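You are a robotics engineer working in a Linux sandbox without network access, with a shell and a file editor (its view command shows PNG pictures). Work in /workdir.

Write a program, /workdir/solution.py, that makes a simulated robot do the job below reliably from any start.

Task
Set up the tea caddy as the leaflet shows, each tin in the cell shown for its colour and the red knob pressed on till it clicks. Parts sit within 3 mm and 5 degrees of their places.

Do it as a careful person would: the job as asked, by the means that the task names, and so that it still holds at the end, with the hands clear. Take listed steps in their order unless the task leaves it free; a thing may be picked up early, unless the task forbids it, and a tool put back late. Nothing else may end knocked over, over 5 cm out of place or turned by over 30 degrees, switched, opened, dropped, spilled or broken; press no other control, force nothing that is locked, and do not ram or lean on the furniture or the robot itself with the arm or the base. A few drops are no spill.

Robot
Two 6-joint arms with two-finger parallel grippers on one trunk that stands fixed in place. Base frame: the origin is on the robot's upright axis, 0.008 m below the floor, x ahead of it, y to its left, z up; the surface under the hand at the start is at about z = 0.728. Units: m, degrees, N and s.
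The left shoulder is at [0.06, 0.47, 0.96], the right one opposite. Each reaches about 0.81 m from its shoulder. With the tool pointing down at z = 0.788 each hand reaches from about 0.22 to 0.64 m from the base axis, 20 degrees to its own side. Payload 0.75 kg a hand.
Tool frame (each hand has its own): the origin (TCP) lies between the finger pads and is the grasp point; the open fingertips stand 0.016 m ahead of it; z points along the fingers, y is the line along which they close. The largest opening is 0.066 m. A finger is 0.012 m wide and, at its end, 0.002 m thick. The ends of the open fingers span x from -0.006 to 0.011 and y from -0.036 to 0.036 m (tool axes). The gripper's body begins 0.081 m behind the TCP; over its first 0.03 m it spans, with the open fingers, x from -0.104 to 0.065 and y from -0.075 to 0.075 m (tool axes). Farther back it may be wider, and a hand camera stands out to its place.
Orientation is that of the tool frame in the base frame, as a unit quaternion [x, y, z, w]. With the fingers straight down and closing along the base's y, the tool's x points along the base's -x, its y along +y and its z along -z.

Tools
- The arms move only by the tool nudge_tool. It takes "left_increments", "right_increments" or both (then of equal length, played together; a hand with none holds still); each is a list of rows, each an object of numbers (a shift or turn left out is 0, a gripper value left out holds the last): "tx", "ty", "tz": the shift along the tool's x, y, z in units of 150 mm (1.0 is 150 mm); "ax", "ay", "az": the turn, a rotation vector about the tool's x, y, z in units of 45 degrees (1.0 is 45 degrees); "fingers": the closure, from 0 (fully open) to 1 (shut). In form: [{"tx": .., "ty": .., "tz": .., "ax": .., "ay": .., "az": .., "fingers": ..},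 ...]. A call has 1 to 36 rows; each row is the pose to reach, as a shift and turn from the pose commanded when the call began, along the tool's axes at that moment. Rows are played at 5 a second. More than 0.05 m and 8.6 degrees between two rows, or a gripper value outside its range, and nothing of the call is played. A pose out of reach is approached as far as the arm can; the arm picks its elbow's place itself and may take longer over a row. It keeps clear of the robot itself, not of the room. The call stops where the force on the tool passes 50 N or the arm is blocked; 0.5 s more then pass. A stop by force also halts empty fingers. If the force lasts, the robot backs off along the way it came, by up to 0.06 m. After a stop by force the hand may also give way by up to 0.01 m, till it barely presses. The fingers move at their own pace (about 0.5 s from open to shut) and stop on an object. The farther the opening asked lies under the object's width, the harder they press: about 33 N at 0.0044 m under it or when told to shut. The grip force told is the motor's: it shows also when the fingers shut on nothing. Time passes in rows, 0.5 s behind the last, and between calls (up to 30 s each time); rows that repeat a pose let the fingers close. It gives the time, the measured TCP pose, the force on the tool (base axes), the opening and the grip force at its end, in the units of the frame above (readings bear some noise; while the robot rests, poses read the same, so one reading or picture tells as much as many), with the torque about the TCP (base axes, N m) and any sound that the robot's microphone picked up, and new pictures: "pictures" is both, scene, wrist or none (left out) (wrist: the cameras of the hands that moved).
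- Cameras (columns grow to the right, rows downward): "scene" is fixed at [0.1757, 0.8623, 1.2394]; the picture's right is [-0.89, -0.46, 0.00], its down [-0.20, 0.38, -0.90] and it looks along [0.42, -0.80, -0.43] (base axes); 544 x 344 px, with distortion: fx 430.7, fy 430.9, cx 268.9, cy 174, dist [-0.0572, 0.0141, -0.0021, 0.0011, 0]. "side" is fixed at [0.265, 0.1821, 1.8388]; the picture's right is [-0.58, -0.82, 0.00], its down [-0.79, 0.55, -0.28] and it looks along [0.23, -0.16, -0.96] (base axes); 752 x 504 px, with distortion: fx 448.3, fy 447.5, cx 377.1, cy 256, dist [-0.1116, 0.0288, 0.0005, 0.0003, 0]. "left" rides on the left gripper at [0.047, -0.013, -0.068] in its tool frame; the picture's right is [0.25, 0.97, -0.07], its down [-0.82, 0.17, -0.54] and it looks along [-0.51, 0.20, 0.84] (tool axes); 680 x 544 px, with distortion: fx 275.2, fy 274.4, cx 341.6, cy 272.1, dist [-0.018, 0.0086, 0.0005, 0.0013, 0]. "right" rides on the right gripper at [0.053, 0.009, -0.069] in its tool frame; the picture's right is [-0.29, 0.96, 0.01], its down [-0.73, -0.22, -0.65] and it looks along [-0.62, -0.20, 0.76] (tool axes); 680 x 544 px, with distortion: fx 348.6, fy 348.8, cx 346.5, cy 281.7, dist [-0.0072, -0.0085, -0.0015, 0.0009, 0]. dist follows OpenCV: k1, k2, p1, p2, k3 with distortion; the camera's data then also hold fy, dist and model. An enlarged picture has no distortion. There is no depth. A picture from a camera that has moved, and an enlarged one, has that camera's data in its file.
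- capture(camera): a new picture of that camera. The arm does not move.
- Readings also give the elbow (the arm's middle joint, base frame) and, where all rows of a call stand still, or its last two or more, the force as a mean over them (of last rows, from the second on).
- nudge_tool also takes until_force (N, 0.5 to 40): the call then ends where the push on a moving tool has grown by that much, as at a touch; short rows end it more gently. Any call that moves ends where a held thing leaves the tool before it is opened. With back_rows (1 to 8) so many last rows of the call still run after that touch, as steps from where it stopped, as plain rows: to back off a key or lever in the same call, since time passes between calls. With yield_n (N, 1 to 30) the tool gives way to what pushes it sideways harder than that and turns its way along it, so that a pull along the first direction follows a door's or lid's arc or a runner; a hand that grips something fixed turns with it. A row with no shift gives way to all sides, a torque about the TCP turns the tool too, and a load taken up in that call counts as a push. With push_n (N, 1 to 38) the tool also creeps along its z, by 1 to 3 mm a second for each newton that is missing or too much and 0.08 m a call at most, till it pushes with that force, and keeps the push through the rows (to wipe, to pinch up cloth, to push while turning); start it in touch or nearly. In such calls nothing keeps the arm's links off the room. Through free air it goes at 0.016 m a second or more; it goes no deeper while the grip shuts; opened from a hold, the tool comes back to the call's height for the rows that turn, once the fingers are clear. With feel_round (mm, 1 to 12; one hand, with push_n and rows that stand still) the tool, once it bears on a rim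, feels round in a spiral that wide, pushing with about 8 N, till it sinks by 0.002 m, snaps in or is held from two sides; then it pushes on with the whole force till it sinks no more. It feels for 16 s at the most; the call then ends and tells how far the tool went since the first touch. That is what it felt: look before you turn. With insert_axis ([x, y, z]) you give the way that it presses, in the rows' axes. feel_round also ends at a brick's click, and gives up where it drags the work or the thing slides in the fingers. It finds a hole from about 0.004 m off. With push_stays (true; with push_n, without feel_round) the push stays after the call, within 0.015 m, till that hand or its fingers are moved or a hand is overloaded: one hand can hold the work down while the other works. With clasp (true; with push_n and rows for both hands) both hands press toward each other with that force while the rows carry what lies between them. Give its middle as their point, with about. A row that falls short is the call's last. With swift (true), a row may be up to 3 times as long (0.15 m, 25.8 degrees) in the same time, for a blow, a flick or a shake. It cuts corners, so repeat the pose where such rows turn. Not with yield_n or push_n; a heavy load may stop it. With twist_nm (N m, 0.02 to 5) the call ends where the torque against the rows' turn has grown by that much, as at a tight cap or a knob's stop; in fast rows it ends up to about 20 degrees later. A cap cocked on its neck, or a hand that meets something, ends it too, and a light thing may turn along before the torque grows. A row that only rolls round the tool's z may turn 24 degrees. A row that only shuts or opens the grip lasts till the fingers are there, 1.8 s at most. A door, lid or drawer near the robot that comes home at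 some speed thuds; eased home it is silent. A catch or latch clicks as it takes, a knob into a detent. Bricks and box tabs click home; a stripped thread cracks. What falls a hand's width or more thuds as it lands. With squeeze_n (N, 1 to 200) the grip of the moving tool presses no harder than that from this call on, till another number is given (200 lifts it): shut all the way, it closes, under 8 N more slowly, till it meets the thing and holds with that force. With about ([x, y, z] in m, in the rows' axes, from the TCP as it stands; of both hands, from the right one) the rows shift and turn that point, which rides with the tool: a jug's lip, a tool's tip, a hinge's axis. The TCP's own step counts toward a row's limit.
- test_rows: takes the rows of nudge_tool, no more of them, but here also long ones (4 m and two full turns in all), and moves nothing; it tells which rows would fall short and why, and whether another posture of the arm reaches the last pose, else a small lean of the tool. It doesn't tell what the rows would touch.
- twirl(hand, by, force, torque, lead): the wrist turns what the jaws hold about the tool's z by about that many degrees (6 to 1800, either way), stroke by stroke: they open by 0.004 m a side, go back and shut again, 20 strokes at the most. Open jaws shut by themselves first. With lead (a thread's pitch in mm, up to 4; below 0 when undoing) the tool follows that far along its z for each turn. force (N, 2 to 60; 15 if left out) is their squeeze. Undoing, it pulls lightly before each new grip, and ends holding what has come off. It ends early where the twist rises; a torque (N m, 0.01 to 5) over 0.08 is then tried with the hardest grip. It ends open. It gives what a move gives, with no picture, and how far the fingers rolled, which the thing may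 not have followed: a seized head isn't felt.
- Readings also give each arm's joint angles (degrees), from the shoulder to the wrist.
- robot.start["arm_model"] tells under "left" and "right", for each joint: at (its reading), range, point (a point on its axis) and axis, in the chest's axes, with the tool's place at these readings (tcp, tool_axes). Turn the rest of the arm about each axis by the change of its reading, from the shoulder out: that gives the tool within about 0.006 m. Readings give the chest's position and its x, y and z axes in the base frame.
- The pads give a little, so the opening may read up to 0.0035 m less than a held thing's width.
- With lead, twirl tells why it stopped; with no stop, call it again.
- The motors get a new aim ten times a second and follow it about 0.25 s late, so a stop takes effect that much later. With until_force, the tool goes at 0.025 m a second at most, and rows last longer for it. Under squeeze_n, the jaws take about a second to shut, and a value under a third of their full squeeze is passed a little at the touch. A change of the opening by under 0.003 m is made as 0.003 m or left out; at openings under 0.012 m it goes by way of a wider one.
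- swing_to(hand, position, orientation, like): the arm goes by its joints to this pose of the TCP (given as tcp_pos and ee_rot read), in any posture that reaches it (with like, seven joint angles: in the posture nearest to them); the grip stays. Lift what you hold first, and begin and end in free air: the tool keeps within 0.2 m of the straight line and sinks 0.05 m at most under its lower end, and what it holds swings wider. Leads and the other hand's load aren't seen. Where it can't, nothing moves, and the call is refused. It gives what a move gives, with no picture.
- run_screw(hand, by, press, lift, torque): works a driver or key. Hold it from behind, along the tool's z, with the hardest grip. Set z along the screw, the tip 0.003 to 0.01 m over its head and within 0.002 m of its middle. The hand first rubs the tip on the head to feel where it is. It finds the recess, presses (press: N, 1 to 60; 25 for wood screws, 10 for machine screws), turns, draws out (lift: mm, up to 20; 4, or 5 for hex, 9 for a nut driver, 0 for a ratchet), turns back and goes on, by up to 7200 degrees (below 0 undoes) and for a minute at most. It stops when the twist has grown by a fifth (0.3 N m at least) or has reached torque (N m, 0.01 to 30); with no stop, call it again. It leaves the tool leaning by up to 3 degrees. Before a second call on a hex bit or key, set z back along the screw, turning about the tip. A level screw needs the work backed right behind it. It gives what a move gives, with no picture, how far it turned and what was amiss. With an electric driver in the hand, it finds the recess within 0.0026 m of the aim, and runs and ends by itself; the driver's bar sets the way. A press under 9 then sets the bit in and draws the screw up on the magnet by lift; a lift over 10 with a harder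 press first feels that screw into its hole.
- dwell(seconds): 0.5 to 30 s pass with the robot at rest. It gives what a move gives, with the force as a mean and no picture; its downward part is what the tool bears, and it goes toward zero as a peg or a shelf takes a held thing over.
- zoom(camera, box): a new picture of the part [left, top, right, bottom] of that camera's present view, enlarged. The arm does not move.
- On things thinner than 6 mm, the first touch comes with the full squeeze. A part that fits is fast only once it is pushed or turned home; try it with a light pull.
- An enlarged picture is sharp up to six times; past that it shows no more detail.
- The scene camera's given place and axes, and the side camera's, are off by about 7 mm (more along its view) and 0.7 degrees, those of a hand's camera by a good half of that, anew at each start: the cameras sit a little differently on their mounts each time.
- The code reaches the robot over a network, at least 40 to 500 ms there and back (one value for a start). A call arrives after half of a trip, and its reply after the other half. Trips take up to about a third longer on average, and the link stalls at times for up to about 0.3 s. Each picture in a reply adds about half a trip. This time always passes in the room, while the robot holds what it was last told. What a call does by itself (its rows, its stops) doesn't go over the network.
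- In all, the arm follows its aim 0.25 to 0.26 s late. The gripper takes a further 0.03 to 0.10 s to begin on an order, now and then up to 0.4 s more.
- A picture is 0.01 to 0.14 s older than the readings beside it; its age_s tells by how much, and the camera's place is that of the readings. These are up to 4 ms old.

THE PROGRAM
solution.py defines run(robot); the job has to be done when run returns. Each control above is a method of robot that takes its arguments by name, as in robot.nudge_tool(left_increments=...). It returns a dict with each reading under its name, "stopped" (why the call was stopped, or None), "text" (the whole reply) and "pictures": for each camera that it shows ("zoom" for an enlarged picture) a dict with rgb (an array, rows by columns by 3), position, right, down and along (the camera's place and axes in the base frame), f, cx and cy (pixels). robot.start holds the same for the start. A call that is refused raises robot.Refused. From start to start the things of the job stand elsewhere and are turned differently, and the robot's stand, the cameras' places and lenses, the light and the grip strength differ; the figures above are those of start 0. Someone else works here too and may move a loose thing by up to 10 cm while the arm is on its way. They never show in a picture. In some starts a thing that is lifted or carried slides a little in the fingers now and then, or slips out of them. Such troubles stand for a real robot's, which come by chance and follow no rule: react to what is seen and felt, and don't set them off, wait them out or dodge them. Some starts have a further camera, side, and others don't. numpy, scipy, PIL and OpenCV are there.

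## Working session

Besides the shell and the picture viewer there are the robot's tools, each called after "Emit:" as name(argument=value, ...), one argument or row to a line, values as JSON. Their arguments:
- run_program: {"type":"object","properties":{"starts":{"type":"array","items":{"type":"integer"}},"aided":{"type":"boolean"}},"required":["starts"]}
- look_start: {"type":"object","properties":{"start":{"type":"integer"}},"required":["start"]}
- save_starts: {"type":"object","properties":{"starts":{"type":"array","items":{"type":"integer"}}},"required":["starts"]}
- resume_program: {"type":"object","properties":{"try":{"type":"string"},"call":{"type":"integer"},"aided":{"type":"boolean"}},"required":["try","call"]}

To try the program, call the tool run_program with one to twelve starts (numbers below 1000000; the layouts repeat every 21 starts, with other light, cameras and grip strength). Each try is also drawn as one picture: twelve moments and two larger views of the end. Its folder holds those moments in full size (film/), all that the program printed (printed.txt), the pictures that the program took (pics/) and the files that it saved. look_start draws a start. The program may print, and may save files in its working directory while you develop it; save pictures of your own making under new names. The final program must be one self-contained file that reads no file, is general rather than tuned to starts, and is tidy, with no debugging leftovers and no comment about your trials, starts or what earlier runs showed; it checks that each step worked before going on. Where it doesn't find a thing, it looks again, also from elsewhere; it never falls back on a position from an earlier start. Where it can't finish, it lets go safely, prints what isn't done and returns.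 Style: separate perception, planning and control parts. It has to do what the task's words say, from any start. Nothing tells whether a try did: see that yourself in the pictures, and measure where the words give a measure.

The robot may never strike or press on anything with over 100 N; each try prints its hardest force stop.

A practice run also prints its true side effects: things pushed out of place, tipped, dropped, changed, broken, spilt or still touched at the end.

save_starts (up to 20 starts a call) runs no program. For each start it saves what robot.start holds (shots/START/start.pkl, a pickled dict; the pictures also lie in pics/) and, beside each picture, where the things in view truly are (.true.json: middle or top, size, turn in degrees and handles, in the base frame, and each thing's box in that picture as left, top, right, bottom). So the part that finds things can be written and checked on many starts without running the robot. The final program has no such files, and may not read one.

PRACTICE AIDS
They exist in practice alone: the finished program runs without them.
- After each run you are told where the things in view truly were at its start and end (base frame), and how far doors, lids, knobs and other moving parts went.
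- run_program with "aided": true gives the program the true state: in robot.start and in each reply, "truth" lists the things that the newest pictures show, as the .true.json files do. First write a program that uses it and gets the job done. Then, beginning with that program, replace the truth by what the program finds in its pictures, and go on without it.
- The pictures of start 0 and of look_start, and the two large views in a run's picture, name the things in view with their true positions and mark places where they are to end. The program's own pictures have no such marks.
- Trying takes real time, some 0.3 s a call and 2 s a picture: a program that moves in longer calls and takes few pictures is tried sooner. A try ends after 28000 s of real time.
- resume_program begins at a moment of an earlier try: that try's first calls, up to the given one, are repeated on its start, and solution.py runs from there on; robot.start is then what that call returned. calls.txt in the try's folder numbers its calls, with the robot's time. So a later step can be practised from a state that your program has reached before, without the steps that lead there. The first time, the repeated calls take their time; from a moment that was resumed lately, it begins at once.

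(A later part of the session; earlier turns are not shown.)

```bash
cd /workdir && cat src/i_control.py src/j_skills.py
```

```text
# =============================================================================
# Control: moving soft joints that have friction
# =============================================================================

FRICTION = np.array([0.24, 0.6, 0.36, 0.12, 0.04, 0.25]) * DEG   # how far a joint trails its aim
DROOP = np.array([0, 2.3, 1.7, 0, 0, 0]) * DEG                   # per metre of the weight's lever
FINEST = np.array([0.05, 0.07, 0.1, 0.1, 0, 0.15]) * DEG         # smaller corrections are left out
STIFFNESS = np.array([43, 265, 227, 78, 37, 10.4])                # N m per radian
LEARNING = np.array([0.5, 0.6, 0.5, 0.3, 0.2, 0.3])
MOST_ROWS = 36


class Stopped(Trouble):
    """The robot ended a move early."""


def row_between(A, B):
    step = difference(A, B) / np.repeat([0.15, 45 * DEG], 3)
    return dict(zip(("tx", "ty", "tz", "ax", "ay", "az"), map(float, step)))


class Arm(Limb):
    """A limb with its motors' aim, and the leads of that aim at which each joint starts to move."""

    def __init__(self, name, start):
        chain = Chain(name, start)
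        super().__init__(chain, chain.read(start), start[name + "_gripper_width"])
        self.name, self.held, self.exit = name, None, None
        self.aim, self.heading = self.neutral(self.q), np.zeros(6)
        self.forget_leads()

    def forget_leads(self):
        self.leads = {sign: sign * FRICTION for sign in (-1, 1)}

    def grips(self, thickness):
        return max(thickness - 5 * MM, 1.2 * MM) < self.width < thickness + 4 * MM

    def neutral(self, q):
        return q - DROOP * self.chain.levers(q)

    def slack_aim(self):
        return self.neutral(self.q) + (self.leads[1] + self.leads[-1]) / 2

    def pressing_aim(self, force, point=PINCH, q=None):
        """The aim at which the tool, with the joints at q, presses with this force."""
        q = self.q if q is None else q
        bend = self.chain.jacobian(q + self.chain.error(q), point)[:3].T @ force / STIFFNESS
        slack = (self.leads[1] - self.leads[-1]) / 2
        return self.neutral(q) + self.leads[-1] + slack + bend + np.clip(2 * bend, -slack, slack)

    def adopt_trim(self):
        self.trim = inverse(self.chain.forward(self.q + self.chain.error(self.q))) @ self.tool.local

    def line(self, goal, step=6 * MM):
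        """Joint readings along the straight way to the goal."""
        poses = [T @ inverse(self.trim) for T in steps_between(self.tool.T, goal, step)]
        if self.chain.strain(poses[-1]) > 1.25:
            raise Trouble(f"the {self.name} hand can't reach its place")
        return [self.chain.readings_for(T) for T in poses]

    def aims_for(self, path):
        """The motors' aims that draw the joints along a path of readings; the first takes up the slack."""
        aims, aim, resting = [], self.aim, self.q
        self.heading = np.zeros(6)
        for q in path:
            moves = np.abs(q - resting) > FINEST
            lead = np.where(q > resting, self.leads[1], self.leads[-1])
            if not aims:
                aims.append(np.where(moves & ((q > resting) != (aim > self.neutral(resting) + lead)),
                                     self.neutral(resting) + lead, aim))
            self.heading = np.where(moves, np.sign(q - resting), self.heading)
            aim, resting = np.where(moves, self.neutral(q) + lead, aim), np.where(moves, q, resting)
            aims.append(aim)
        return aims

    def in_rows(self, aims):
        """The aims, with more between them where a step is too long for one row."""
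        rows = []
        for a, b in zip([self.aim, *aims], aims):
            step = difference(self.chain.forward(a), self.chain.forward(b))
            rows += list(np.linspace(a, b, int(max(norm(step[:3]) / 0.046, norm(step[3:]) / (8 * DEG))) + 2)[1:])
        return rows

    def learn(self):
        """After a move through free air, correct the leads by those that the joints needed."""
        expected = np.where(self.heading > 0, self.leads[1], self.leads[-1])
        surprise = np.clip(self.aim - self.neutral(self.q) - expected, -DEG, DEG) * np.abs(self.heading) * LEARNING
        for sign in (-1, 1):
            self.leads[sign] = self.leads[sign] + surprise * np.where(self.heading == sign, 1, [0.4] * 3 + [1] * 3)
        width = np.clip(self.leads[1] - self.leads[-1], FRICTION, 3.5 * FRICTION)
        middle = np.clip((self.leads[1] + self.leads[-1]) / 2, -2 * DEG, 2 * DEG)
        self.leads = {sign: middle + sign * width / 2 for sign in (-1, 1)}


class Rig:
    """Both arms, and all the calls that move them."""

    def __init__(self, robot):
        self.robot, self.reply, self.clicks = robot, robot.start, 0
        self.arms = self.left, self.right = [Arm(name, robot.start) for name in ("left", "right")]

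    def other(self, arm):
        return self.right if arm is self.left else self.left

    def _call(self, control, **arguments):
        try:
            self.reply = reply = control(**arguments)
        except self.robot.Refused as refusal:
            raise Stopped(str(refusal)) from refusal
        self.clicks += any(sound in reply["text"] for sound in ("snap", "click"))
        for arm in self.arms:
            arm.q, arm.width = arm.chain.read(reply), reply[arm.name + "_gripper_width"]
            arm.place()

    def reset_aim(self, arm, aim=None):
        """Give the arm an absolute aim, so that later rows count from a known pose."""
        aim = arm.slack_aim() if aim is None else aim
        T = arm.chain.forward(aim)
        try:
            self._call(self.robot.swing_to, hand=arm.name, position=T[:3, 3].tolist(),
                       orientation=Rotation.from_matrix(T[:3, :3]).as_quat().tolist(),
                       like=list(map(float, self.reply[arm.name + "_joint angles"])))
            arm.aim = aim
        except Stopped:
            arm.aim = arm.q   # where the robot leaves it after a stop or a release

    def play(self, aims, widths=None):
        """Send each arm's aims as rows, with the fingers' opening where one is given."""
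        aims = {arm: arm.in_rows(path) for arm, path in aims.items()}
        count = max(map(len, aims.values()))
        for first in range(0, count, MOST_ROWS):
            rows, ends = {}, {}
            for arm, path in aims.items():
                part = [path[min(k, len(path) - 1)] for k in range(first, min(first + MOST_ROWS, count))]
                grip = {"fingers": float(np.clip(1 - widths[arm] / OPENING, 0, 1))} if arm in (widths or {}) else {}
                origin, ends[arm] = arm.chain.forward(arm.aim), part[-1]
                rows[arm.name + "_increments"] = [{**row_between(origin, arm.chain.forward(q)), **grip} for q in part]
            self._call(self.robot.nudge_tool, **rows)
            for arm, aim in ends.items():
                arm.aim = aim
            why = self.reply["stopped"] or ("out of reach" in self.reply["text"] and "a pose was out of reach")
            if why:
                for arm in self.arms:
                    self.reset_aim(arm)
                raise Stopped(why)

    def follow(self, paths, widths=None):
        """Move through free air along paths of joint readings."""
        self.play({arm: arm.aims_for(path) for arm, path in paths.items()}, widths)
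        for arm in paths:
            arm.learn()

    def settle(self, arm, goal, within=1.2 * MM, points=PINCH, step=6 * MM, tries=6):
        """Go straight to the goal, and correct until the given points of the tool are there."""
        for done in range(tries):
            miss = np.linalg.norm(apply(goal, points) - apply(arm.tool.T, points), axis=-1).max()
            if miss < within and norm(difference(goal, arm.tool.T)[3:]) < 0.8 * DEG:
                return
            if done >= 2 and miss > 9 * MM:
                arm.forget_leads()
                self.reset_aim(arm)
                raise Stopped(f"something is in the {arm.name} hand's way")
            self.follow({arm: arm.line(goal, step)})

    def feed(self, arm, goal, way, point=PINCH, force=3.0, stride=12 * MM):
        """Advance along `way` to the goal in growing steps, pressing with the force (N) on whatever blocks.

        Returns the distance that is left.
        """
        def miss():
            return apply(goal, point) - apply(arm.tool.T, point)

        step, stalls, aside = 4 * MM, 0, np.zeros(3)
        while miss() @ way > MM and stalls < 2:
            before = miss() @ way
            aimed = max(before - step, 0)
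            self.play({arm: arm.aims_for(arm.line(shift(aside - aimed * way) @ goal, 5 * MM))})
            left = miss() @ way
            if left - aimed < min(2.5 * MM, max(0.6 * (before - aimed), MM)):
                step, stalls = min(1.5 * step, stride), 0
                aside = np.clip(aside + 0.35 * (miss() - left * way), -2 * MM, 2 * MM)
            else:
                self.play({arm: [arm.pressing_aim(force * (1 + stalls / 2) * way, point)] * 2})
                step, stalls = 3 * MM, stalls + 1 + (aimed == 0) if before - miss() @ way < 1.5 * MM else 0
        return miss() @ way

    def set_down(self, heights):
        """Lower each hand to its height, or until its load comes to rest on something."""
        goals = {arm: pose(arm.tool.T[:3, :3], (*arm.tool.p[:2], height)) for arm, height in heights.items()}
        fall = max((arm.tool.p[2] - height for arm, height in heights.items()), default=0)
        for rise in np.arange(-2 * MM, fall - 4 * MM, 9 * MM)[::-1]:
            goals = {arm: goal for arm, goal in goals.items() if self.reply[arm.name + "_force"][2] < 7}
            if goals:
                self.follow({arm: arm.line(shift(rise * Z) @ goal, 4 * MM) for arm, goal in goals.items()})

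    def grip(self, widths):
        self.play({arm: [arm.aim] * 2 for arm in widths}, widths)

    def relax(self, *arms):
        """Stop pressing: bring the aim back to where the joints stand."""
        self.ease({arm: arm.slack_aim() for arm in arms})

    def ease(self, aims):
        rows = int(max(np.abs(aim - arm.aim).max() for arm, aim in aims.items()) / DEG) + 2
        self.play({arm: list(np.linspace(arm.aim, aim, rows + 1)[1:]) for arm, aim in aims.items()})


# =============================================================================
# Skills: looking, taking and leaving, each checked as it goes
# =============================================================================

# How far things may be off from where they are thought to be.
STANDING = spreads((3, 3, 1), (0.3, 0.3, 1))
STANDING_ROUND = spreads((3, 3, 1), (0.3, 0.3, 0))
LYING_ROUND = spreads(3, (1, 1, 0))
SLOTTED = spreads((2.5, 1.5, 1.5), (1.5, 0.5, 1))
IN_HAND = spreads((2, 0.4, 2), (1.2, 2.5, 1))
SEATED = spreads((0.8, 0.6, 2.5), (0.5, 1.5, 0.4))
IN_CELL = spreads((2, 2, 0.5), (0.2, 0.2, 0))
THREADED = spreads((0.4, 0.4, 3), (0.08, 0.08, 0))
PUSHED = spreads((2, 2, 0.2), (0.02, 0.02, 0.8))


def resting_spread(part):
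    if isinstance(part.shape, Turned):
        return STANDING_ROUND if part.upright else LYING_ROUND
    return STANDING if part.parent is None else SLOTTED


class Skills:
    def __init__(self, robot):
        self.rig, self.world = Rig(robot), World()
        self.left, self.right = self.arms = self.rig.arms
        self.eyes = Eyes(robot, self.world, self.arms)
        self.planner = Planner(self.world, self.arms)

    # ---- moving about ----

    def move_by(self, arm, way):
        self.rig.follow({arm: arm.line(shift(way) @ arm.tool.T, 8 * MM)})

    def withdraw(self, arm):
        """Leave the work by the way that the hand came in."""
        if arm.exit:
            (direction, point), arm.exit = arm.exit, None
            distance = (point - arm.tool.p) @ direction
            while distance > 3 * MM and arm.chain.strain(shift(distance * direction) @ arm.tool.T) > 1.2:
                distance -= 5 * MM
            if distance > 3 * MM:
                self.move_by(arm, distance * direction)

    def back_off(self, arm, distance):
        arm.exit = -arm.tool.T[:3, 2], apply(arm.tool.T, -distance * Z)
        self.withdraw(arm)

    def part_hands(self):
        """The robot refuses to move arms that are too close to each other, except apart."""
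        for arm in (arm for arm in self.arms if not arm.held):
            for way in self.planner.ways_apart(arm)[:3]:
                with contextlib.suppress(Stopped):
                    self.move_by(arm, way)
                    return

    def travel(self, arm, goal, width=None, make_way=True):
        self.withdraw(arm)
        path, other = self.planner.route(arm, goal, width), self.rig.other(arm)
        crowded = self.planner.other_arm(arm).gap(self.planner.ghost(arm, goal, width).outer, 35 * MM) < 30 * MM
        if (path is None or crowded) and make_way and not other.held:
            self.retire(other, make_way=False)
            path = self.planner.route(arm, goal, width)
        if path is None:
            raise Trouble(f"no free way for the {arm.name} hand")
        arm.trim = pose()
        self.rig.follow({arm: path}, None if width is None else {arm: width})

    def hover(self, arm, T, way_out, width=None):
        """Travel to where the straight way in to the tool pose T begins."""
        self.travel(arm, shift(way_out) @ T, width)
        arm.exit = unit(way_out), T[:3, 3] + way_out

    def look_from(self, arm, eye, target, roll=0, width=OPENING, make_way=True):
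        """Aim the camera at a spot on the table; places are those for the left arm, mirrored for the right."""
        mirror = np.array([1, arm.chain.side, 1])
        T = self.planner.gaze(arm.chain, mirror * eye, mirror * (*target, self.world.table), roll * arm.chain.side)
        self.travel(arm, T, width, make_way)

    def retire(self, arm, make_way=True):
        self.look_from(arm, (0.30, 0.36, 1.13), (0.42, 0.25), 0, None, make_way)

    def stand_back(self, arm):
        """Take the hand out of the way if that can be done; one that holds the rod in a post has to stay."""
        if not self.threading(arm):
            with contextlib.suppress(Trouble):
                self.retire(arm)

    # ---- keeping track of things ----

    def watch(self, arm, points, distance=0.24, elevation=35, crowd=(), ignore=(), along=None, away_from=()):
        """Put the arm's camera where it sees the points, and not near any of the places away_from."""
        poses = (T for T in self.planner.viewpoints(arm, points, distance, elevation, crowd, ignore, along)
                 if all(norm((T @ arm.chain.mount)[:3, 3] - eye) > 0.13 for eye in away_from))
        for T in itertools.islice(poses, 12):
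            if self.planner.route(arm, T, OPENING) is not None:
                self.travel(arm, T, OPENING)
                return True
        return False

    def review(self, suspect, unseen):
        """Look at all that is near a thing's last place from several sides, and search for what has gone."""
        world, views = self.world, []
        spot = np.array([*suspect.middle[:2], world.table])
        points = spot + corners((-0.05, -0.05, 0.09), (0.05, 0.05, 0.12))
        free = sorted((arm for arm in self.arms if not arm.held), key=lambda arm: norm(arm.chain.shoulder - spot))
        for reach, arm in zip((0.17, 0.3, 0.5), itertools.cycle(free)):
            self.stand_back(self.rig.other(arm))
            for _ in range(3):
                if self.watch(arm, points, 0.3, 58, self.rig.other(arm).bodies, away_from=[view.camera.p for view in views]):
                    views.append(self.eyes.shot(arm).view)
            near = [b for b in world.known if b.parent is None and b is not world.rest and b.distance(spot[None])[0] < reach]
            for body in self.eyes.gone(views, near, update=True):
                world.lose(body)
            if (suspect.parent or unseen and suspect in world.small) and not world.missing:
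                world.lose(suspect)
            if views and world.missing:
                find_lost(Search(views, world, spot, (reach, reach)), world)
            if views and not world.missing:
                return
        if world.missing:
            raise Unseen(world.missing[0])

    def threading(self, arm):
        return arm.held is self.world.rod and self.world.rod_to_go is not None

    def holder_of(self, part):
        return next((arm for arm in self.arms if part and arm.held is part), None)

    def hand_for(self, part):
        return self.holder_of(part) or min(self.arms, key=lambda arm: norm(part.middle - arm.chain.shoulder))

    def in_hand(self, arm):
        return spread_about(arm.held, arm.tool.T @ shift(PINCH), IN_HAND)

    def track_held(self, arm, views, others, optional=(), looseness=1.0):
        """Update the held part's pose in the hand, and the poses of the other bodies."""
        part, before = arm.held, arm.held.local
        try:
            self.eyes.track(views, {**others, part: looseness * self.in_hand(arm)}, set(optional) - {part})
        except Unseen as trouble:
            if trouble.body is part:
                self.eyes.find_in_hand(arm, views, self.in_hand(arm))
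            self.eyes.track(views, {**others, part: looseness * self.in_hand(arm)}, optional)
        swivel = norm(difference(before, part.local)[3:])
        if swivel > 10 * DEG:
            raise Trouble(f"the {part.name} has swivelled in the fingers")
        if part.shape in (TIN, KNOB) and swivel < 4.5 * DEG:   # pictures tell their tilt only roughly
            top = part.shape.vertices[:, 2].max() * part.scale * Z
            part.local = shift(apply(part.local, top) - apply(before, top)) @ before

    def check_hold(self, arm):
        """The fingers' opening tells whether the part is between them."""
        part = arm.held
        if not arm.grips(thickness_of(part, inverse(part.local))):
            arm.held = None
            self.world.lose(part)
            raise Unseen(part)

    # ---- taking and leaving parts ----

    def size_up(self, arm, part, spread):
        """Look at a part from close by, and at its neighbours; return how far it is from where it was."""
        small, before = self.world.small, part.middle
        doubtful = part in small and (part.shape is KNOB or not part.upright)
        views = self.eyes.views(arm, part.outside(part.shape.vertices) if doubtful else None)
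        if doubtful and self.eyes.lies_otherwise(views, part):
            raise Trouble(f"the {part.name} lies another way round")
        self.eyes.track(views, {part: spread})
        for body in self.eyes.gone(views[:1], [b for b in small if b is not part and norm(b.p - part.p) < 0.2]):
            raise Unseen(body)
        return norm(part.middle - before)

    def reach_for(self, arm, part, grip, station, spread):
        """Bring the open fingers round the part, once it has been seen at rest."""
        self.hover(arm, part.T @ grip, station.way_out, station.width)
        for _ in range(5):
            moved = self.size_up(arm, part, spread)
            self.rig.settle(arm, shift(station.way_out) @ part.T @ grip, 3 * MM)
            if moved < 6 * MM:
                break
        self.rig.settle(arm, part.T @ grip, 2 * MM)
        self.eyes.track(self.eyes.views(arm), {part: 0.4 * spread}, least=0.2)
        self.rig.settle(arm, part.T @ grip, 1.2 * MM)

    def take(self, arm, part, grip):
        self.rig.grip({arm: 0})
        if not arm.grips(thickness_of(part, grip)):
            self.let_go(arm, min(arm.width + 8 * MM, OPENING))
            raise Unseen(part)
        off = difference(pose(), inverse(arm.tool.T) @ part.T @ grip) * (1, 0, 1, 0, 1, 0)
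        part.put(arm.tool.T @ twist(off) @ inverse(grip), arm.tool)
        arm.held = part

    def let_go(self, arm, width, onto=None):
        if arm.held:
            arm.held.put(arm.held.T, onto)
        arm.held = None
        self.rig.grip({arm: width})
        self.rig.reset_aim(arm, arm.aim)

    def take_over(self, taker, grip, station):
        """Take the part out of the other hand, which then backs off."""
        giver = self.rig.other(taker)
        self.reach_for(taker, giver.held, grip, station, self.in_hand(giver))
        self.take(taker, giver.held, grip)
        giver.held = taker.exit = None
        self.let_go(giver, min(giver.width + 20 * MM, OPENING))
        self.back_off(giver, 45 * MM)

    def pick(self, move):
        arm, part = move.arm, move.part
        if arm.held is not part:
            part.put(move.poses[0], part.parent)
            self.reach_for(arm, part, move.grip, move.source, resting_spread(part))
            self.take(arm, part, move.grip)

    def fetch(self, move):
        """Take the part, unless it is in the hand, and hold it where its way in begins."""
        arm = move.arm
        self.pick(move)
        self.withdraw(arm)
        self.check_hold(arm)
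        self.hover(arm, move.poses[-1] @ inverse(move.part.local), move.target.way_out)
        self.check_hold(arm)

    def park(self, move):
        """Put a tin or the knob on a free spot."""
        arm, part = move.arm, move.part
        self.fetch(move)
        self.track_held(arm, self.eyes.views(arm), {}, [part])
        goal = move.poses[-1] @ inverse(part.local)
        self.rig.settle(arm, shift(14 * MM * Z) @ goal, 3 * MM)
        self.rig.feed(arm, shift(-2 * MM * Z) @ goal, -Z, force=2.0)
        self.rig.relax(arm)
        self.let_go(arm, move.target.width)
        part.put(shift((part.p - move.poses[-1][:3, 3]) * (1, 1, 0)) @ move.poses[-1])
        self.withdraw(arm)
        self.eyes.track(self.eyes.views(arm), {part: resting_spread(part)})

    def slide(self, move):
        """Draw the rack, the caddy or the rod over the table."""
        arm, body, goal = move.arm, move.part, move.poses[-1]
        start, middle = body.T, body.middle
        self.pick(move)
        try:
            self.rig.play({arm: arm.aims_for(arm.line(goal @ inverse(body.local), 3 * MM))})
        finally:
            self.rig.relax(arm)
            self.let_go(arm, move.target.width)
            body.put(pose(turn(Z * yaw_of(body.T @ inverse(start))), (*body.middle[:2], middle[2])) @ shift(-middle) @ start)
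        self.withdraw(arm)
        self.eyes.track(self.eyes.views(arm), {body: 2 * resting_spread(body)})

    def carry(self, caddy, way, grips):
        """Both hands take the caddy by its posts."""
        rig, table = self.rig, self.world.table
        for arm, (grip, station, _) in grips.items():
            self.reach_for(arm, caddy, grip, station, STANDING)
        rig.grip({arm: 0 for arm in self.arms})
        holds = {arm: inverse(caddy.T) @ arm.tool.T for arm in self.arms}

        def held():
            return [arm for arm, (_, _, thickness) in grips.items() if arm.grips(thickness)]

        try:
            for leg in (way[:1], way[:1], way[1:6], way[6:]):
                if len(held()) < 2:
                    raise Unseen(caddy)
                poses = [T for A, B in zip([caddy.T, *leg], leg) for T in steps_between(A, B, 14 * MM)]
                rig.follow({arm: [arm.chain.readings_for(T @ hold @ inverse(arm.trim)) for T in poses]
                            for arm, hold in holds.items()})
                caddy.put(leg[-1])
        finally:
            with contextlib.suppress(Trouble):
                rig.set_down({arm: table + holds[arm][2, 3] for arm in held()})
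            spot = np.mean([(arm.tool.T @ inverse(hold))[:2, 3] for arm, hold in holds.items()], axis=0)
            caddy.put(pose(turn(Z * yaw_of(caddy.T)), (*spot, table)))
            for arm, (_, station, _) in grips.items():
                arm.forget_leads()
                rig.relax(arm)
                self.let_go(arm, station.width)
            for arm in self.arms:
                self.back_off(arm, 55 * MM)
        self.eyes.track(self.eyes.views(self.left) + self.eyes.views(self.right), {caddy: STANDING})
```

```bash
cd /workdir && cat src/d_kinematics.py src/d_world.py; cat runs/036_start213/printed.txt; cut -c1-200 runs/036_start213/calls.txt | tail -40; ls runs/036_start213 runs/036_start213/pics | head -40
```

```text
# =============================================================================
# The arms as the program knows them
# =============================================================================

UPPER_ARM, FOREARM, HAND, CRANK = 0.30585, 0.3, 0.1997, 0.196
REACH = 0.596
MOVING_JOINTS = [0, 1, 3, 4, 5, 6]


class Chain:
    """One arm's kinematics, with the errors of its readings and the mount of its camera."""

    def __init__(self, name, start):
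        model = start["arm_model"][name]
        self.name, self.side = name, 1 if name == "left" else -1
        self.shoulder = np.add(start["chest position"], model["point"][1])
        self.signs = np.where([1, 0, 0, 1, 0, 1], np.sign(model["axis"][0][2]), 1)
        self.limits = np.array(model["range"])[MOVING_JOINTS] * DEG
        self.limits[4, 0] = 12 * DEG   # a straight wrist would make the forearm spin
        self.offsets, self.sag = np.zeros(6), np.zeros(6)
        self.mount = inverse(self.forward(self.read(start))) @ camera_pose(start["pictures"][name])
        self.palm = palm_shape(self.mount[:3, 3])

    def frames(self, q):
        """The poses of upper arm, forearm and tool."""
        waist = turn(Z * q[0])
        upper = pose(waist @ turn(Y * (q[1] + CRANK)), self.shoulder)
        fore = pose(waist @ turn(Y * (q[1] + q[2])), apply(upper, Z * UPPER_ARM))
        R = fore[:3, :3] @ turn(Z * q[3]) @ turn(Y * q[4]) @ turn(Z * q[5])
        return upper, fore, pose(R, apply(fore, Z * FOREARM) + HAND * R[:, 2])

    def forward(self, q):
        return self.frames(q)[2]

    def jacobian(self, q, point=(0, 0, 0)):
        """Shift of a point of the tool, and the tool's turn, per turn of each joint."""
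        upper, fore, tool = self.frames(q)
        axes = np.array([Z, upper[:3, 1], fore[:3, 1], fore[:3, 2], fore[:3, :3] @ turn(Z * q[3]) @ Y, tool[:3, 2]])
        pivots = np.array([self.shoulder] * 2 + [fore[:3, 3]] * 2 + [apply(fore, Z * FOREARM)] * 2)
        return np.vstack([np.cross(axes, apply(tool, point) - pivots).T, axes.T])

    def wrist(self, T):
        return T[:3, 3] - HAND * T[:3, 2] - self.shoulder

    def solve(self, T):
        w = self.wrist(T)
        bend = np.arccos(np.clip((w @ w - UPPER_ARM ** 2 - FOREARM ** 2) / (2 * UPPER_ARM * FOREARM), -1, 1))
        lean = np.arctan2(norm(w[:2]), w[2]) - np.arctan2(FOREARM * np.sin(bend), UPPER_ARM + FOREARM * np.cos(bend))
        waist = np.arctan2(w[1], w[0])
        M = (turn(Z * waist) @ turn(Y * (lean + bend))).T @ T[:3, :3]
        return np.array([waist, lean - CRANK, bend + CRANK, np.arctan2(M[1, 2], M[0, 2]),
                         np.arccos(np.clip(M[2, 2], -1, 1)), np.arctan2(M[2, 1], -M[2, 0])])

    def read(self, reply):
        """The joint readings, sharpened by the finer reading of the tool's pose."""
        q = np.array(reply[self.name + "_joint angles"])[MOVING_JOINTS] * self.signs * DEG
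        T = self.forward(q)
        gap = np.r_[reply[self.name + "_tcp_pos"] - T[:3, 3],
                    rotvec(Rotation.from_quat(reply[self.name + "_ee_rot"]).as_matrix() @ T[:3, :3].T)]
        J, weights = self.jacobian(q), np.repeat([200.0, 1.0], 3)
        return q + np.linalg.solve(J.T * weights @ J + np.eye(6), J.T @ (weights * gap))

    def levers(self, q):
        """The lever of the hand's weight about each joint."""
        return -self.jacobian(q, (-0.01, 0, -0.1))[2]

    def error(self, q):
        return self.offsets + self.sag * self.levers(q)

    def readings_for(self, T):
        """The joint readings at which the tool truly stands at T."""
        q = self.solve(T)
        return q - self.error(q - self.offsets)

    def strain(self, T):
        """0 for an easy posture, 1 where the arm's range ends."""
        reach = norm(self.wrist(T))
        if reach > REACH:
            return 1 + (reach - REACH) / 0.03
        q = self.solve(T) - self.offsets
        room = np.minimum(q - self.limits[:, 0], self.limits[:, 1] - q).min()
        return max(0, 1 + (reach - REACH) / 0.03, 1 - (room - 3 * DEG) / (12 * DEG), 1 + (0.2 - reach) / 0.04)


class Limb:
    """The bodies of an arm at one moment. trim is what a picture has added to the tool's pose."""

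    def __init__(self, chain, q, width):
        self.chain, self.q, self.width, self.trim = chain, q, width, pose()
        self.tool = Body("hand", chain.palm, "grey", pose())
        self.camera = Frame(chain.mount, self.tool)
        self.fingers = [Body("finger", shape, "grey", pose(), parent=self.tool) for shape in FINGERS]
        self.links = [Body("arm", shape, "grey", pose()) for shape in LINKS]
        self.bodies = [self.tool, *self.fingers, *self.links]
        self.outer = [self.tool, *self.fingers, self.links[1]]
        self.place()

    def place(self):
        self.links[0].local, self.links[1].local, tool = self.chain.frames(self.q + self.chain.error(self.q))
        self.tool.local, self.camera.local = tool @ self.trim, self.chain.mount
        for finger, side in zip(self.fingers, (-1, 1)):
            finger.local = shift(side * self.width / 2 * Y)


class World:
    """What is known of the things on the table. They count as lost until they have been found."""

    def __init__(self):
        self.things, self.table, self.scale = [], TABLE_GUESS, 1.0
        self.trunk = Body("trunk", TRUNK, "grey", pose())
        self.caddy, self.rack = self._add("caddy", CADDY, "oak"), self._add("rack", RACK, "grey")
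        self.shorts = [self._add("short divider", SHORT, "birch") for _ in range(3)]
        self.long, self.card = self._add("long divider", LONG, "birch"), self._add("card", CARD, "blue")
        self.plates = [*self.shorts, self.long, self.card]
        for plate in self.plates:
            plate.parent = self.rack
        self.rod, self.rest = self._add("rod", ROD, "oak"), self._add("rod's rest", REST, "grey")
        self.tins = {colour: self._add(colour + " tin", TIN, colour) for colour in TIN_COLOURS}
        self.knob = self._add("knob", KNOB, "red")

    def _add(self, name, shape, colour):
        self.things.append(Body(name, shape, colour, pose(turn(-Z * np.pi / 2))))
        self.things[-1].lost = True
        return self.things[-1]

    def measure(self):
        """The caddy tells the table's height and the size of all parts."""
        self.table, self.scale = self.caddy.p[2], self.caddy.scale
        for body in self.things:
            body.scale = self.scale

    @property
    def known(self):
        return [body for body in self.things if not body.lost]

    @property
    def missing(self):
        return [body for body in self.things if body.lost]

    @property
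    def small(self):
        """The tins and the knob, as far as they are loose on the table."""
        return [body for body in self.known if body.shape in (TIN, KNOB) and body.parent is None]

    @property
    def floor(self):
        """The hands stay above this height: over everything while something isn't found."""
        return self.table + (0.19 if self.missing else 0)

    def group(self, body):
        return [b for b in self.things if b.rides_on(body)]

    def lose(self, body):
        body.put(body.T)
        for b in self.group(body):
            b.lost = True

    def seat(self, x, y, z=FLOOR, yaw=0):
        return pose(turn(Z * yaw * DEG), np.array([x, y, z]) * MM * self.scale)

    def seats(self, shape):
        """The places in the caddy for parts of this shape; the cells back row first and from left to right."""
        return {SHORT: [self.seat(x, 0, yaw=90) for x in (PITCH, 0, -PITCH)], LONG: [self.seat(0, 0)],
                CARD: [self.seat(0, POCKET, POCKET_FLOOR)],
                TIN: [self.seat((k % 4 - 1.5) * PITCH, (0.5 - k // 4) * PITCH) for k in range(8)]}.get(shape, [])

    @property
    def slots(self):
        return [self.seat(0, k * SLOT_PITCH, SLOT_FLOOR) for k in range(-2, 3)]

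    @property
    def rod_to_go(self):
        """How far the rod is from home (nominal mm) once it lies in the first post's hole; else None."""
        hole = self.rod.inside(self.caddy.at(LENGTH + POST, 0, HOLE)) / MM
        return hole[2] - ROD_HEAD if norm(hole[:2]) < 6 and hole[2] < ROD_LENGTH else None

    def vacancies(self, body):
        """The body's last pose, and those of the free seats and slots into which it may have fallen."""
        poses = [self.caddy.T @ seat for seat in self.seats(body.shape) if not self.caddy.lost]
        poses += [self.rack.T @ slot for slot in self.slots if body in self.plates and not self.rack.lost]
        return [body.T] + [T for T in poses if not any(b.distance(apply(T, [(0.02, 0, 0.03)]))[0] < MM for b in self.known)]

    def carrier_of(self, body):
        """The caddy, the rack or the rod, if the body is in it or on it."""
        if body is self.knob and not self.rod.lost and norm(body.middle - self.rod.at(0, 0, ROD_LENGTH)) < 12 * MM:
            return self.rod
        if body is self.rod and self.rod_to_go is not None:
            return self.caddy
        for carrier in (self.caddy, self.rack) if body.shape not in (CADDY, RACK, REST) else ():
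            if not carrier.lost and np.all(np.abs(carrier.inside(body.middle)[:2]) < carrier.shape.vertices.max(0)[:2]):
                return carrier
        return None
Trouble: the left hand can't reach its place.
Trouble: the hands can't pass the short divider.
Trouble: the hands can't pass the short divider.
Trouble: the hands can't pass the short divider.
Trouble: the hands can't pass the short divider.
Trouble: the hands can't pass the short divider.
Trouble: the hands can't pass the short divider.
Trouble: the hands can't pass the short divider.
Trouble: the hands can't pass the short divider.
Trouble: the hands can't pass the short divider.
Stopped because the hands can't pass the short divider. Not done: slot in the short divider, slot in the short divider, slot in the short divider, slot in the long divider, slot in the card, put the rack back, stand the orange tin in its cell, stand the purple tin in its cell, stand the white tin in its cell, stand the black tin in its cell, stand the red tin in its cell, stand the green tin in its cell, stand the yellow tin in its cell, stand the teal tin in its cell, centre the tins, thread the rod, press on the knob, check the tins, take the hands away.
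96 178.1 s capture
97 185.7 s nudge_tool
98 185.9 s capture
99 188.5 s nudge_tool
100 188.7 s capture
101 190.1 s nudge_tool
102 191.2 s nudge_tool
103 192.6 s nudge_tool
104 194.8 s nudge_tool
105 198.5 s nudge_tool
106 204.4 s nudge_tool
107 208.2 s nudge_tool
108 208.4 s capture
109 208.8 s capture
110 209.2 s zoom
111 223.0 s nudge_tool
112 226.4 s nudge_tool
113 231.5 s nudge_tool
114 232.7 s nudge_tool
115 238.0 s nudge_tool
116 239.3 s nudge_tool
117 244.3 s nudge_tool
118 245.5 s nudge_tool
119 250.6 s nudge_tool
120 251.8 s nudge_tool
121 256.9 s nudge_tool
122 258.1 s nudge_tool
123 263.2 s nudge_tool
124 264.4 s nudge_tool
125 271.3 s nudge_tool
126 272.4 s nudge_tool
127 273.8 s nudge_tool
128 275.2 s nudge_tool
129 276.8 s nudge_tool
130 278.4 s nudge_tool
131 279.9 s nudge_tool
132 280.9 s swing_to
133 283.1 s nudge_tool
134 285.6 s nudge_tool
135 286.9 s nudge_tool
runs/036_start213:
calls.txt
film
film.png
pics
printed.txt
solution.py

runs/036_start213/pics:
000_left.json
000_left.png
000_right.json
000_right.png
000_scene.json
000_scene.png
000_side.json
000_side.png
007_left.json
007_left.png
010_left.json
010_left.png
013_left.json
013_left.png
015_left.json
015_left.png
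018_left.json
018_left.png
020_left.json
020_left.png
023_left.json
023_left.png
026_right.json
026_right.png
029_right.json
029_right.png
032_right.json
032_right.png
034_right.json
034_right.png
037_right.json
```

View /workdir/runs/036_start213/film.png

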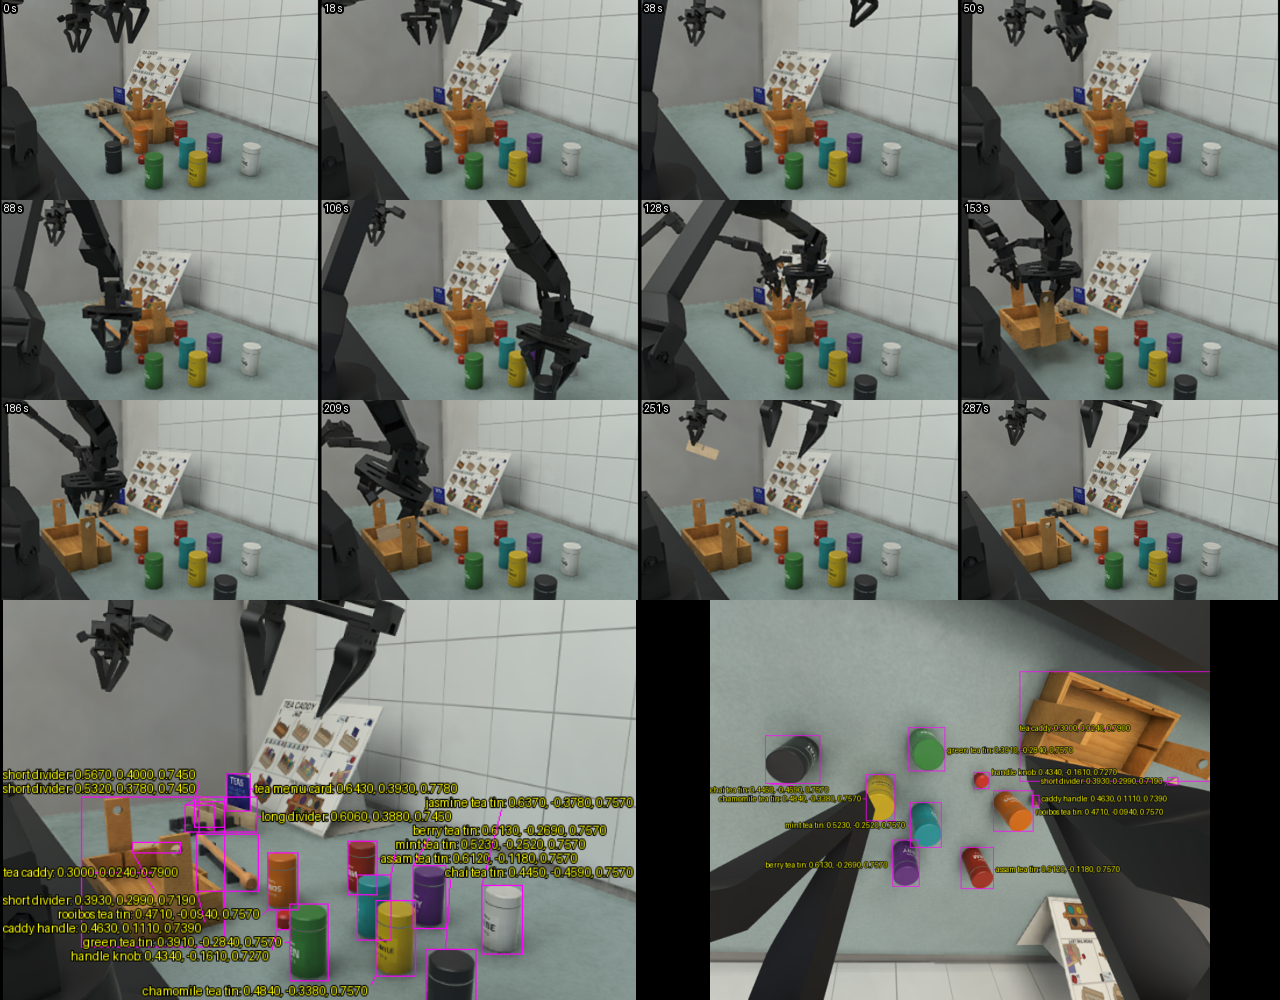

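```bash
cd /workdir
sed -n 44,112p runs/036_start213/calls.txt | awk '{printf "%s %s %s | ", $1,$2,$4}'; echo; ls runs/036_start213/pics | grep png | tr '\n' ' '; cat dev/live.py; cat dev/hooks.py | head -80
```

```text
44 97.8 nudge_tool | 45 99.0 nudge_tool | 46 100.4 nudge_tool | 47 101.8 nudge_tool | 48 103.0 nudge_tool | 49 104.1 nudge_tool | 50 105.3 nudge_tool | 51 106.5 nudge_tool | 52 107.6 nudge_tool | 53 108.8 nudge_tool | 54 110.2 nudge_tool | 55 111.1 swing_to | 56 113.3 nudge_tool | 57 113.5 capture | 58 117.9 nudge_tool | 59 118.2 capture | 60 121.3 nudge_tool | 61 121.6 capture | 62 123.0 nudge_tool | 63 126.8 nudge_tool | 64 127.0 capture | 65 128.4 nudge_tool | 66 131.4 nudge_tool | 67 131.7 capture | 68 133.0 nudge_tool | 69 134.4 nudge_tool | 70 137.2 nudge_tool | 71 138.6 nudge_tool | 72 141.6 nudge_tool | 73 145.0 nudge_tool | 74 146.6 nudge_tool | 75 148.2 nudge_tool | 76 149.8 nudge_tool | 77 151.4 nudge_tool | 78 152.9 nudge_tool | 79 154.5 nudge_tool | 80 156.1 nudge_tool | 81 157.6 nudge_tool | 82 159.2 nudge_tool | 83 160.8 nudge_tool | 84 162.4 nudge_tool | 85 164.1 nudge_tool | 86 165.7 nudge_tool | 87 166.8 nudge_tool | 88 168.2 nudge_tool | 89 169.2 swing_to | 90 170.4 nudge_tool | 91 171.7 nudge_tool | 92 172.7 swing_to | 93 175.1 nudge_tool | 94 177.5 nudge_tool | 95 177.7 capture | 96 178.1 capture | 97 185.7 nudge_tool | 98 185.9 capture | 99 188.5 nudge_tool | 100 188.7 capture | 101 190.1 nudge_tool | 102 191.2 nudge_tool | 103 192.6 nudge_tool | 104 194.8 nudge_tool | 105 198.5 nudge_tool | 106 204.4 nudge_tool | 107 208.2 nudge_tool | 108 208.4 capture | 109 208.8 capture | 110 209.2 zoom | 111 223.0 nudge_tool | 112 226.4 nudge_tool | 
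000_left.png 000_right.png 000_scene.png 000_side.png 007_left.png 010_left.png 013_left.png 015_left.png 018_left.png 020_left.png 023_left.png 026_right.png 029_right.png 032_right.png 034_right.png 037_right.png 039_right.png 042_right.png 046_right.png 049_right.png 055_right.png 072_right.png 074_left.png 077_left.png 080_right.png 084_right.png 117_left.png 118_right.png 121_left.png 123_left.png 132_left.png 133_right.png 134_zoom.png from hooks import *
for n in ['survey','carry','slot_in','stand_in','park','slide','watch','thread_rod','fit_knob','touch','take','let_go','review','recover','check_tins','slip_on','lay_down','squeeze_handle','give_up']: announce(n)
def where(e): return '<'.join(f.name for f in traceback.extract_tb(e.__traceback__)[::-1] if 'sol.py' in f.filename and f.name!='attempt')
_ca=sol.calibrate_arms
def ca(chains,shots,w): pickle.dump((shots,),open('shots.pkl','wb')); return _ca(chains,shots,w)
sol.calibrate_arms=ca
def pr(s):
    e=sys.exc_info()[1]; s=re.sub(r'stopped in row.*left the tool.*','DROP',s); s=f'{G.n} {s[:90]} '+(where(e)[:32] if e and s[0]=='T' else ''); log('PRINT',s); print(s.replace("isn't where it was expected","unseen").replace('Trouble: the','').replace('Trouble: ',''),end='| ')
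sol.print=pr
def a_gone(eyes,r,c,views,bodies,update=False):
    if r or update: log('  gone',[b.name for b in r],'of',len(bodies))
    if r and G.pics and views: pickle.dump((views,bodies,eyes.world),open(f'gone_{G.n:04d}.pkl','wb')); mont([draw(x,bodies=eyes.world.known) for x in views],min(len(views),3),f'gone_{G.n:04d}.jpg')
wrapm(Eyes,'gone',a_gone)
wrapm(Search,'accept',lambda s,r,c,b:log('  found',b.name,v(b.p/MM),v(rotvec(b.T[:3,:3])/DEG)))
wrapm(Job,'leave_seated',lambda j,r,c,m,*a:log('SEATED',m.part.name,v(r/U)))
import os,json,re
CFG=json.load(open('/workdir/dev/plan.json')).get((re.findall(r'start(\d+)',os.getcwd()) or [''])[-1],{})
_follow=Rig.follow
def follow(rig,paths,widths=None):
    st=[f.name for f in traceback.extract_stack()]
    for arm,path in paths.items():
        for d in CFG.get('drop',[]):
            if arm.held and d[0] in arm.held.name and d[1] in st:
                CFG['drop'].remove(d); _follow(rig,{arm:path[:max(1,int(len(path)*d[2]))]}); log('TESTDROP',d,v(arm.held.middle/MM))
                rig.grip({arm:min(arm.width+.012,.066)}); rig.grip({arm:0}); raise Stopped('TEST')
    for d in CFG.get('drop',[]):
        if d[0]=='caddy' and st[-2]=='carry':
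            d[3]-=1
            if d[3]<0:
                CFG['drop'].remove(d); _follow(rig,{a:p[:max(1,int(len(p)*d[2]))] for a,p in paths.items()}); arm=getattr(rig,d[1]); log('TESTDROP',d)
                rig.grip({arm:.03}); rig.grip({arm:0}); raise Stopped('TEST')
    _follow(rig,paths,widths)
Rig.follow=follow
def a_locate(s,r,c,b):
    if G.pics and G.n>40: pickle.dump((s.views,b,s.world,c),open(f'loc_{G.n:04d}.pkl','wb')); mont([draw(x,bodies=[b],scene=s.world.known) for x in s.views],3,f'loc_{G.n:04d}.jpg')
wrapm(Search,'locate',a_locate,lambda s,b:b.T)
def run(robot):
    P,job,step=begin(robot); mock=type(robot).__name__=='Mock'
    try:
        if step==0: job.attempt(job.survey)
        if step<=1: job.plan=[(n,getattr(a,'func',a).__name__,getattr(a,'args',()),p) for n,a,p in job.steps()]
        for k in range(max(step,1),len(job.plan)+1):
            if k not in CFG.get('steps',[k]): continue
            if not mock and k>step: job.rig._call(P.dwell,seconds=.5); checkpoint(job,k)
            n,a,args,p=job.plan[k-1]; job.attempt(partial(getattr(job,a),*args),p)
        print('DONE',G.n,end=' ')
    except Trouble as e: print('GAVE UP',end=' '); job.give_up()
    except Exception as e: log(traceback.format_exc()); print('CRASH',traceback.format_exc()[-400:])
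    if not mock: pickle.dump(job.world,open('world.pkl','wb'))
    if G.truth and not mock:
        try: judge(robot,job.world)
        except Exception as e: print('nojudge',repr(e)[:60])
def judge(robot,w):
    tr={}
    for c in robot.start['pictures']:
        for t in robot.capture(camera=c).get('truth',[]): tr[t['name']+str(t['centre'])]=t
    nm=lambda n:{'tea caddy':'caddy','tea menu card':'card','caddy handle':'rod','handle knob':'knob'}.get(n,NAMES.get(n.split()[0],'')+' tin' if 'tin' in n else n)
    B=[b for b in w.group(w.caddy) if any(nm(t['name'])==b.name for t in tr.values())]
    Q=np.array([min((np.array(t['centre']) for t in tr.values() if nm(t['name'])==b.name),key=lambda c:norm(c-b.middle)) for b in B])
    P=apply(inverse(w.caddy.T),[b.middle for b in B]); p,q=P-P.mean(0),Q-Q.mean(0)
    a=np.arctan2(np.cross(q,p)[:,2].sum(),(q*p)[:,:2].sum()); L=q@turn(Z*a).T; ref=[k for k,b in enumerate(B) if b.shape in(CADDY,SHORT,LONG)]
    W=np.array([min((apply(T,b.shape.centre*b.scale) for T in w.seats(b.shape)),key=lambda c:norm(c-m),default=m) for b,m in zip(B,P)])
    L+=(W-L)[ref].mean(0); T=[k for k,b in enumerate(B) if b.shape is TIN]
    for k,b in enumerate(B): log('JUDGE',b.name,'true',v((L-W)[k]/MM),'belief',v((P-W)[k]/MM))
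    e=np.linalg.norm((L-W)[:,:2],axis=1)/MM; print(f'JUDGE n={len(B)} worst {B[e.argmax()].name} {e.max():.1f}',end=' ')
    if T: print('tinbelief %.1f'%np.linalg.norm((L-P)[T,:2]/MM,axis=1).max())
import sys,pickle,glob,time,traceback,functools
import sol; from truthy import *
sys.path.insert(0,'/workdir'); from mont import mont
np.set_printoptions(suppress=True,linewidth=200,precision=1)
_l=open('/workdir/dev/lib.py').read(); exec(_l[_l.index('def draw'):])
class G: forces=[]; n=0; t=0; log=None; truth=None; pics=True; dump=False; job=None
def log(*a): print(f'{G.n} {G.t:.0f}s',*a,file=G.log,flush=True)
def v(x): return '['+' '.join(f'{k:.1f}' for k in x)+']'
U=spreads(1,1)
class Proxy:
    def __init__(s,r): s.r=r; s.start=r.start; s.Refused=r.Refused
    def __getattr__(s,k):
        if k.startswith('__'): raise AttributeError(k)
        def f(**kw):
            G.n+=1; r=getattr(s.r,k)(**kw); G.t=r.get('time',G.t)
            if r.get('truth'): G.truth=r['truth']
            odd=[l for l in r.get('text','').split('\n') if l and not l.startswith(('left_','right_','time','chest','truth')) and 'allow a turn' not in l]
            if odd and k in('nudge_tool','swing_to','dwell'): log('!!',str(odd)[:300],r.get('left_tcp_pos'),r.get('right_tcp_pos'))
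            return r
        return f
    def __reduce__(s): return (int,())
def wrapm(cls,name,after=None,before=None):
    f=getattr(cls,name)
    @functools.wraps(f)
    def g(self,*a,**k):
        c=before(self,*a,**k) if before else None
        r=f(self,*a,**k)
        if after: after(self,r,c,*a,**k)
        return r
    setattr(cls,name,g)
def a_play(rig,r,c,aims,widths=None,**k):
    who=[f.name for f in traceback.extract_stack()[:-2] if f.name not in('g','follow')][-1]
    for a in aims: log('   .',who,a.name[0],len(aims[a]),v(a.tool.p/MM),'over',v((a.chain.forward(a.aim)-a.chain.forward(a.neutral(a.q)))[:3,3]/MM),'w',round(a.width/MM,1),'F',v(rig.reply[a.name+'_force']))
wrapm(Rig,'play',a_play)
def a_settle(rig,r,n,arm,goal,within=0,points=PINCH,*a,**k): log('  settle',G.n-n,v(np.reshape(apply(arm.tool.T,points)-apply(goal,points),(-1,3)).mean(0)/MM),v(difference(goal,arm.tool.T)[3:]/DEG))
wrapm(Rig,'settle',a_settle,lambda *a,**k:G.n)
def a_feed(rig,r,n,arm,goal,way,point=PINCH,*a,**k): log('  feed',G.n-n,v((apply(arm.tool.T,point)-apply(goal,point))/MM))
wrapm(Rig,'feed',a_feed,lambda *a,**k:G.n)
def a_fit(eyes,fit,c,views,loose,*a,**k):
    who=[f.name for f in traceback.extract_stack()[:-2] if f.name not in('g','track')][-1]
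    log('  fit',who,*[f'| {f.name} {"%d %.2f"%fit.support(f) if f in loose else ""} {v(difference(s,f.local)/U)}' for f,s in zip(fit.frames,fit.starts)])
    if G.dump or G.pics and min(fit.support(b)[1] for b in loose)<.4 and who!='find_in_hand': pickle.dump((views,list(loose),eyes.world),open(f'dump_{G.n:04d}.pkl','wb'))
    if G.pics: mont([draw(x,fit) for x in views],min(len(views),3),f'fit_{G.n:04d}.jpg')
wrapm(Eyes,'fit',a_fit)
def announce(name):
    def before(job,*a,**k): log(name.upper(),*[x.name for x in a if hasattr(x,'name')])
    wrapm(Job,name,None,before)
def checkpoint(job,step):
    pickle.dump((job,step,G.n),open(f'ck_{G.t:.1f}_{G.n}.pkl','wb')); log('CHECKPOINT',step)
def begin(robot):
    G.log=open('log.txt','w'); P=Proxy(robot); step=0
    if type(robot).__name__=='Mock': G.job=robot.job; G.job.rig.robot=P; G.n=0; return P,G.job,1
    if robot.start.get('time',1)>0:
        for f in sorted(glob.glob(f'/workdir/runs/*/ck_{robot.start["time"]:.1f}_*.pkl'))[::-1]:
            job,step,G.n=pickle.load(open(f,'rb'))
            if norm(np.subtract(job.rig.reply['left_tcp_pos'],robot.start['left_tcp_pos']))<.002: break
        job.rig.robot=job.eyes.robot=P; job.world.trunk.shape=TRUNK
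        for b in job.world.things:
            b.shape={'caddy':CADDY,'knob':KNOB,'rod':ROD,'card':CARD,'short divider':SHORT,'long divider':LONG,'rack':RACK,"rod's rest":REST}.get(b.name,TIN)
    else: job=Job(P)
    G.job=job; return P,job,step

import copyreg
_S={id(getattr(sol,n)):n for n in 'CADDY KNOB ROD CARD SHORT LONG RACK REST TIN TRUNK'.split()}
def _shape(n): return getattr(sol,n)
def _red(s): return (_shape,(_S[id(s)],)) if id(s) in _S else object.__reduce_ex__(s,2)
for _c in(Blocks,Turned): copyreg.pickle(_c,_red)
```

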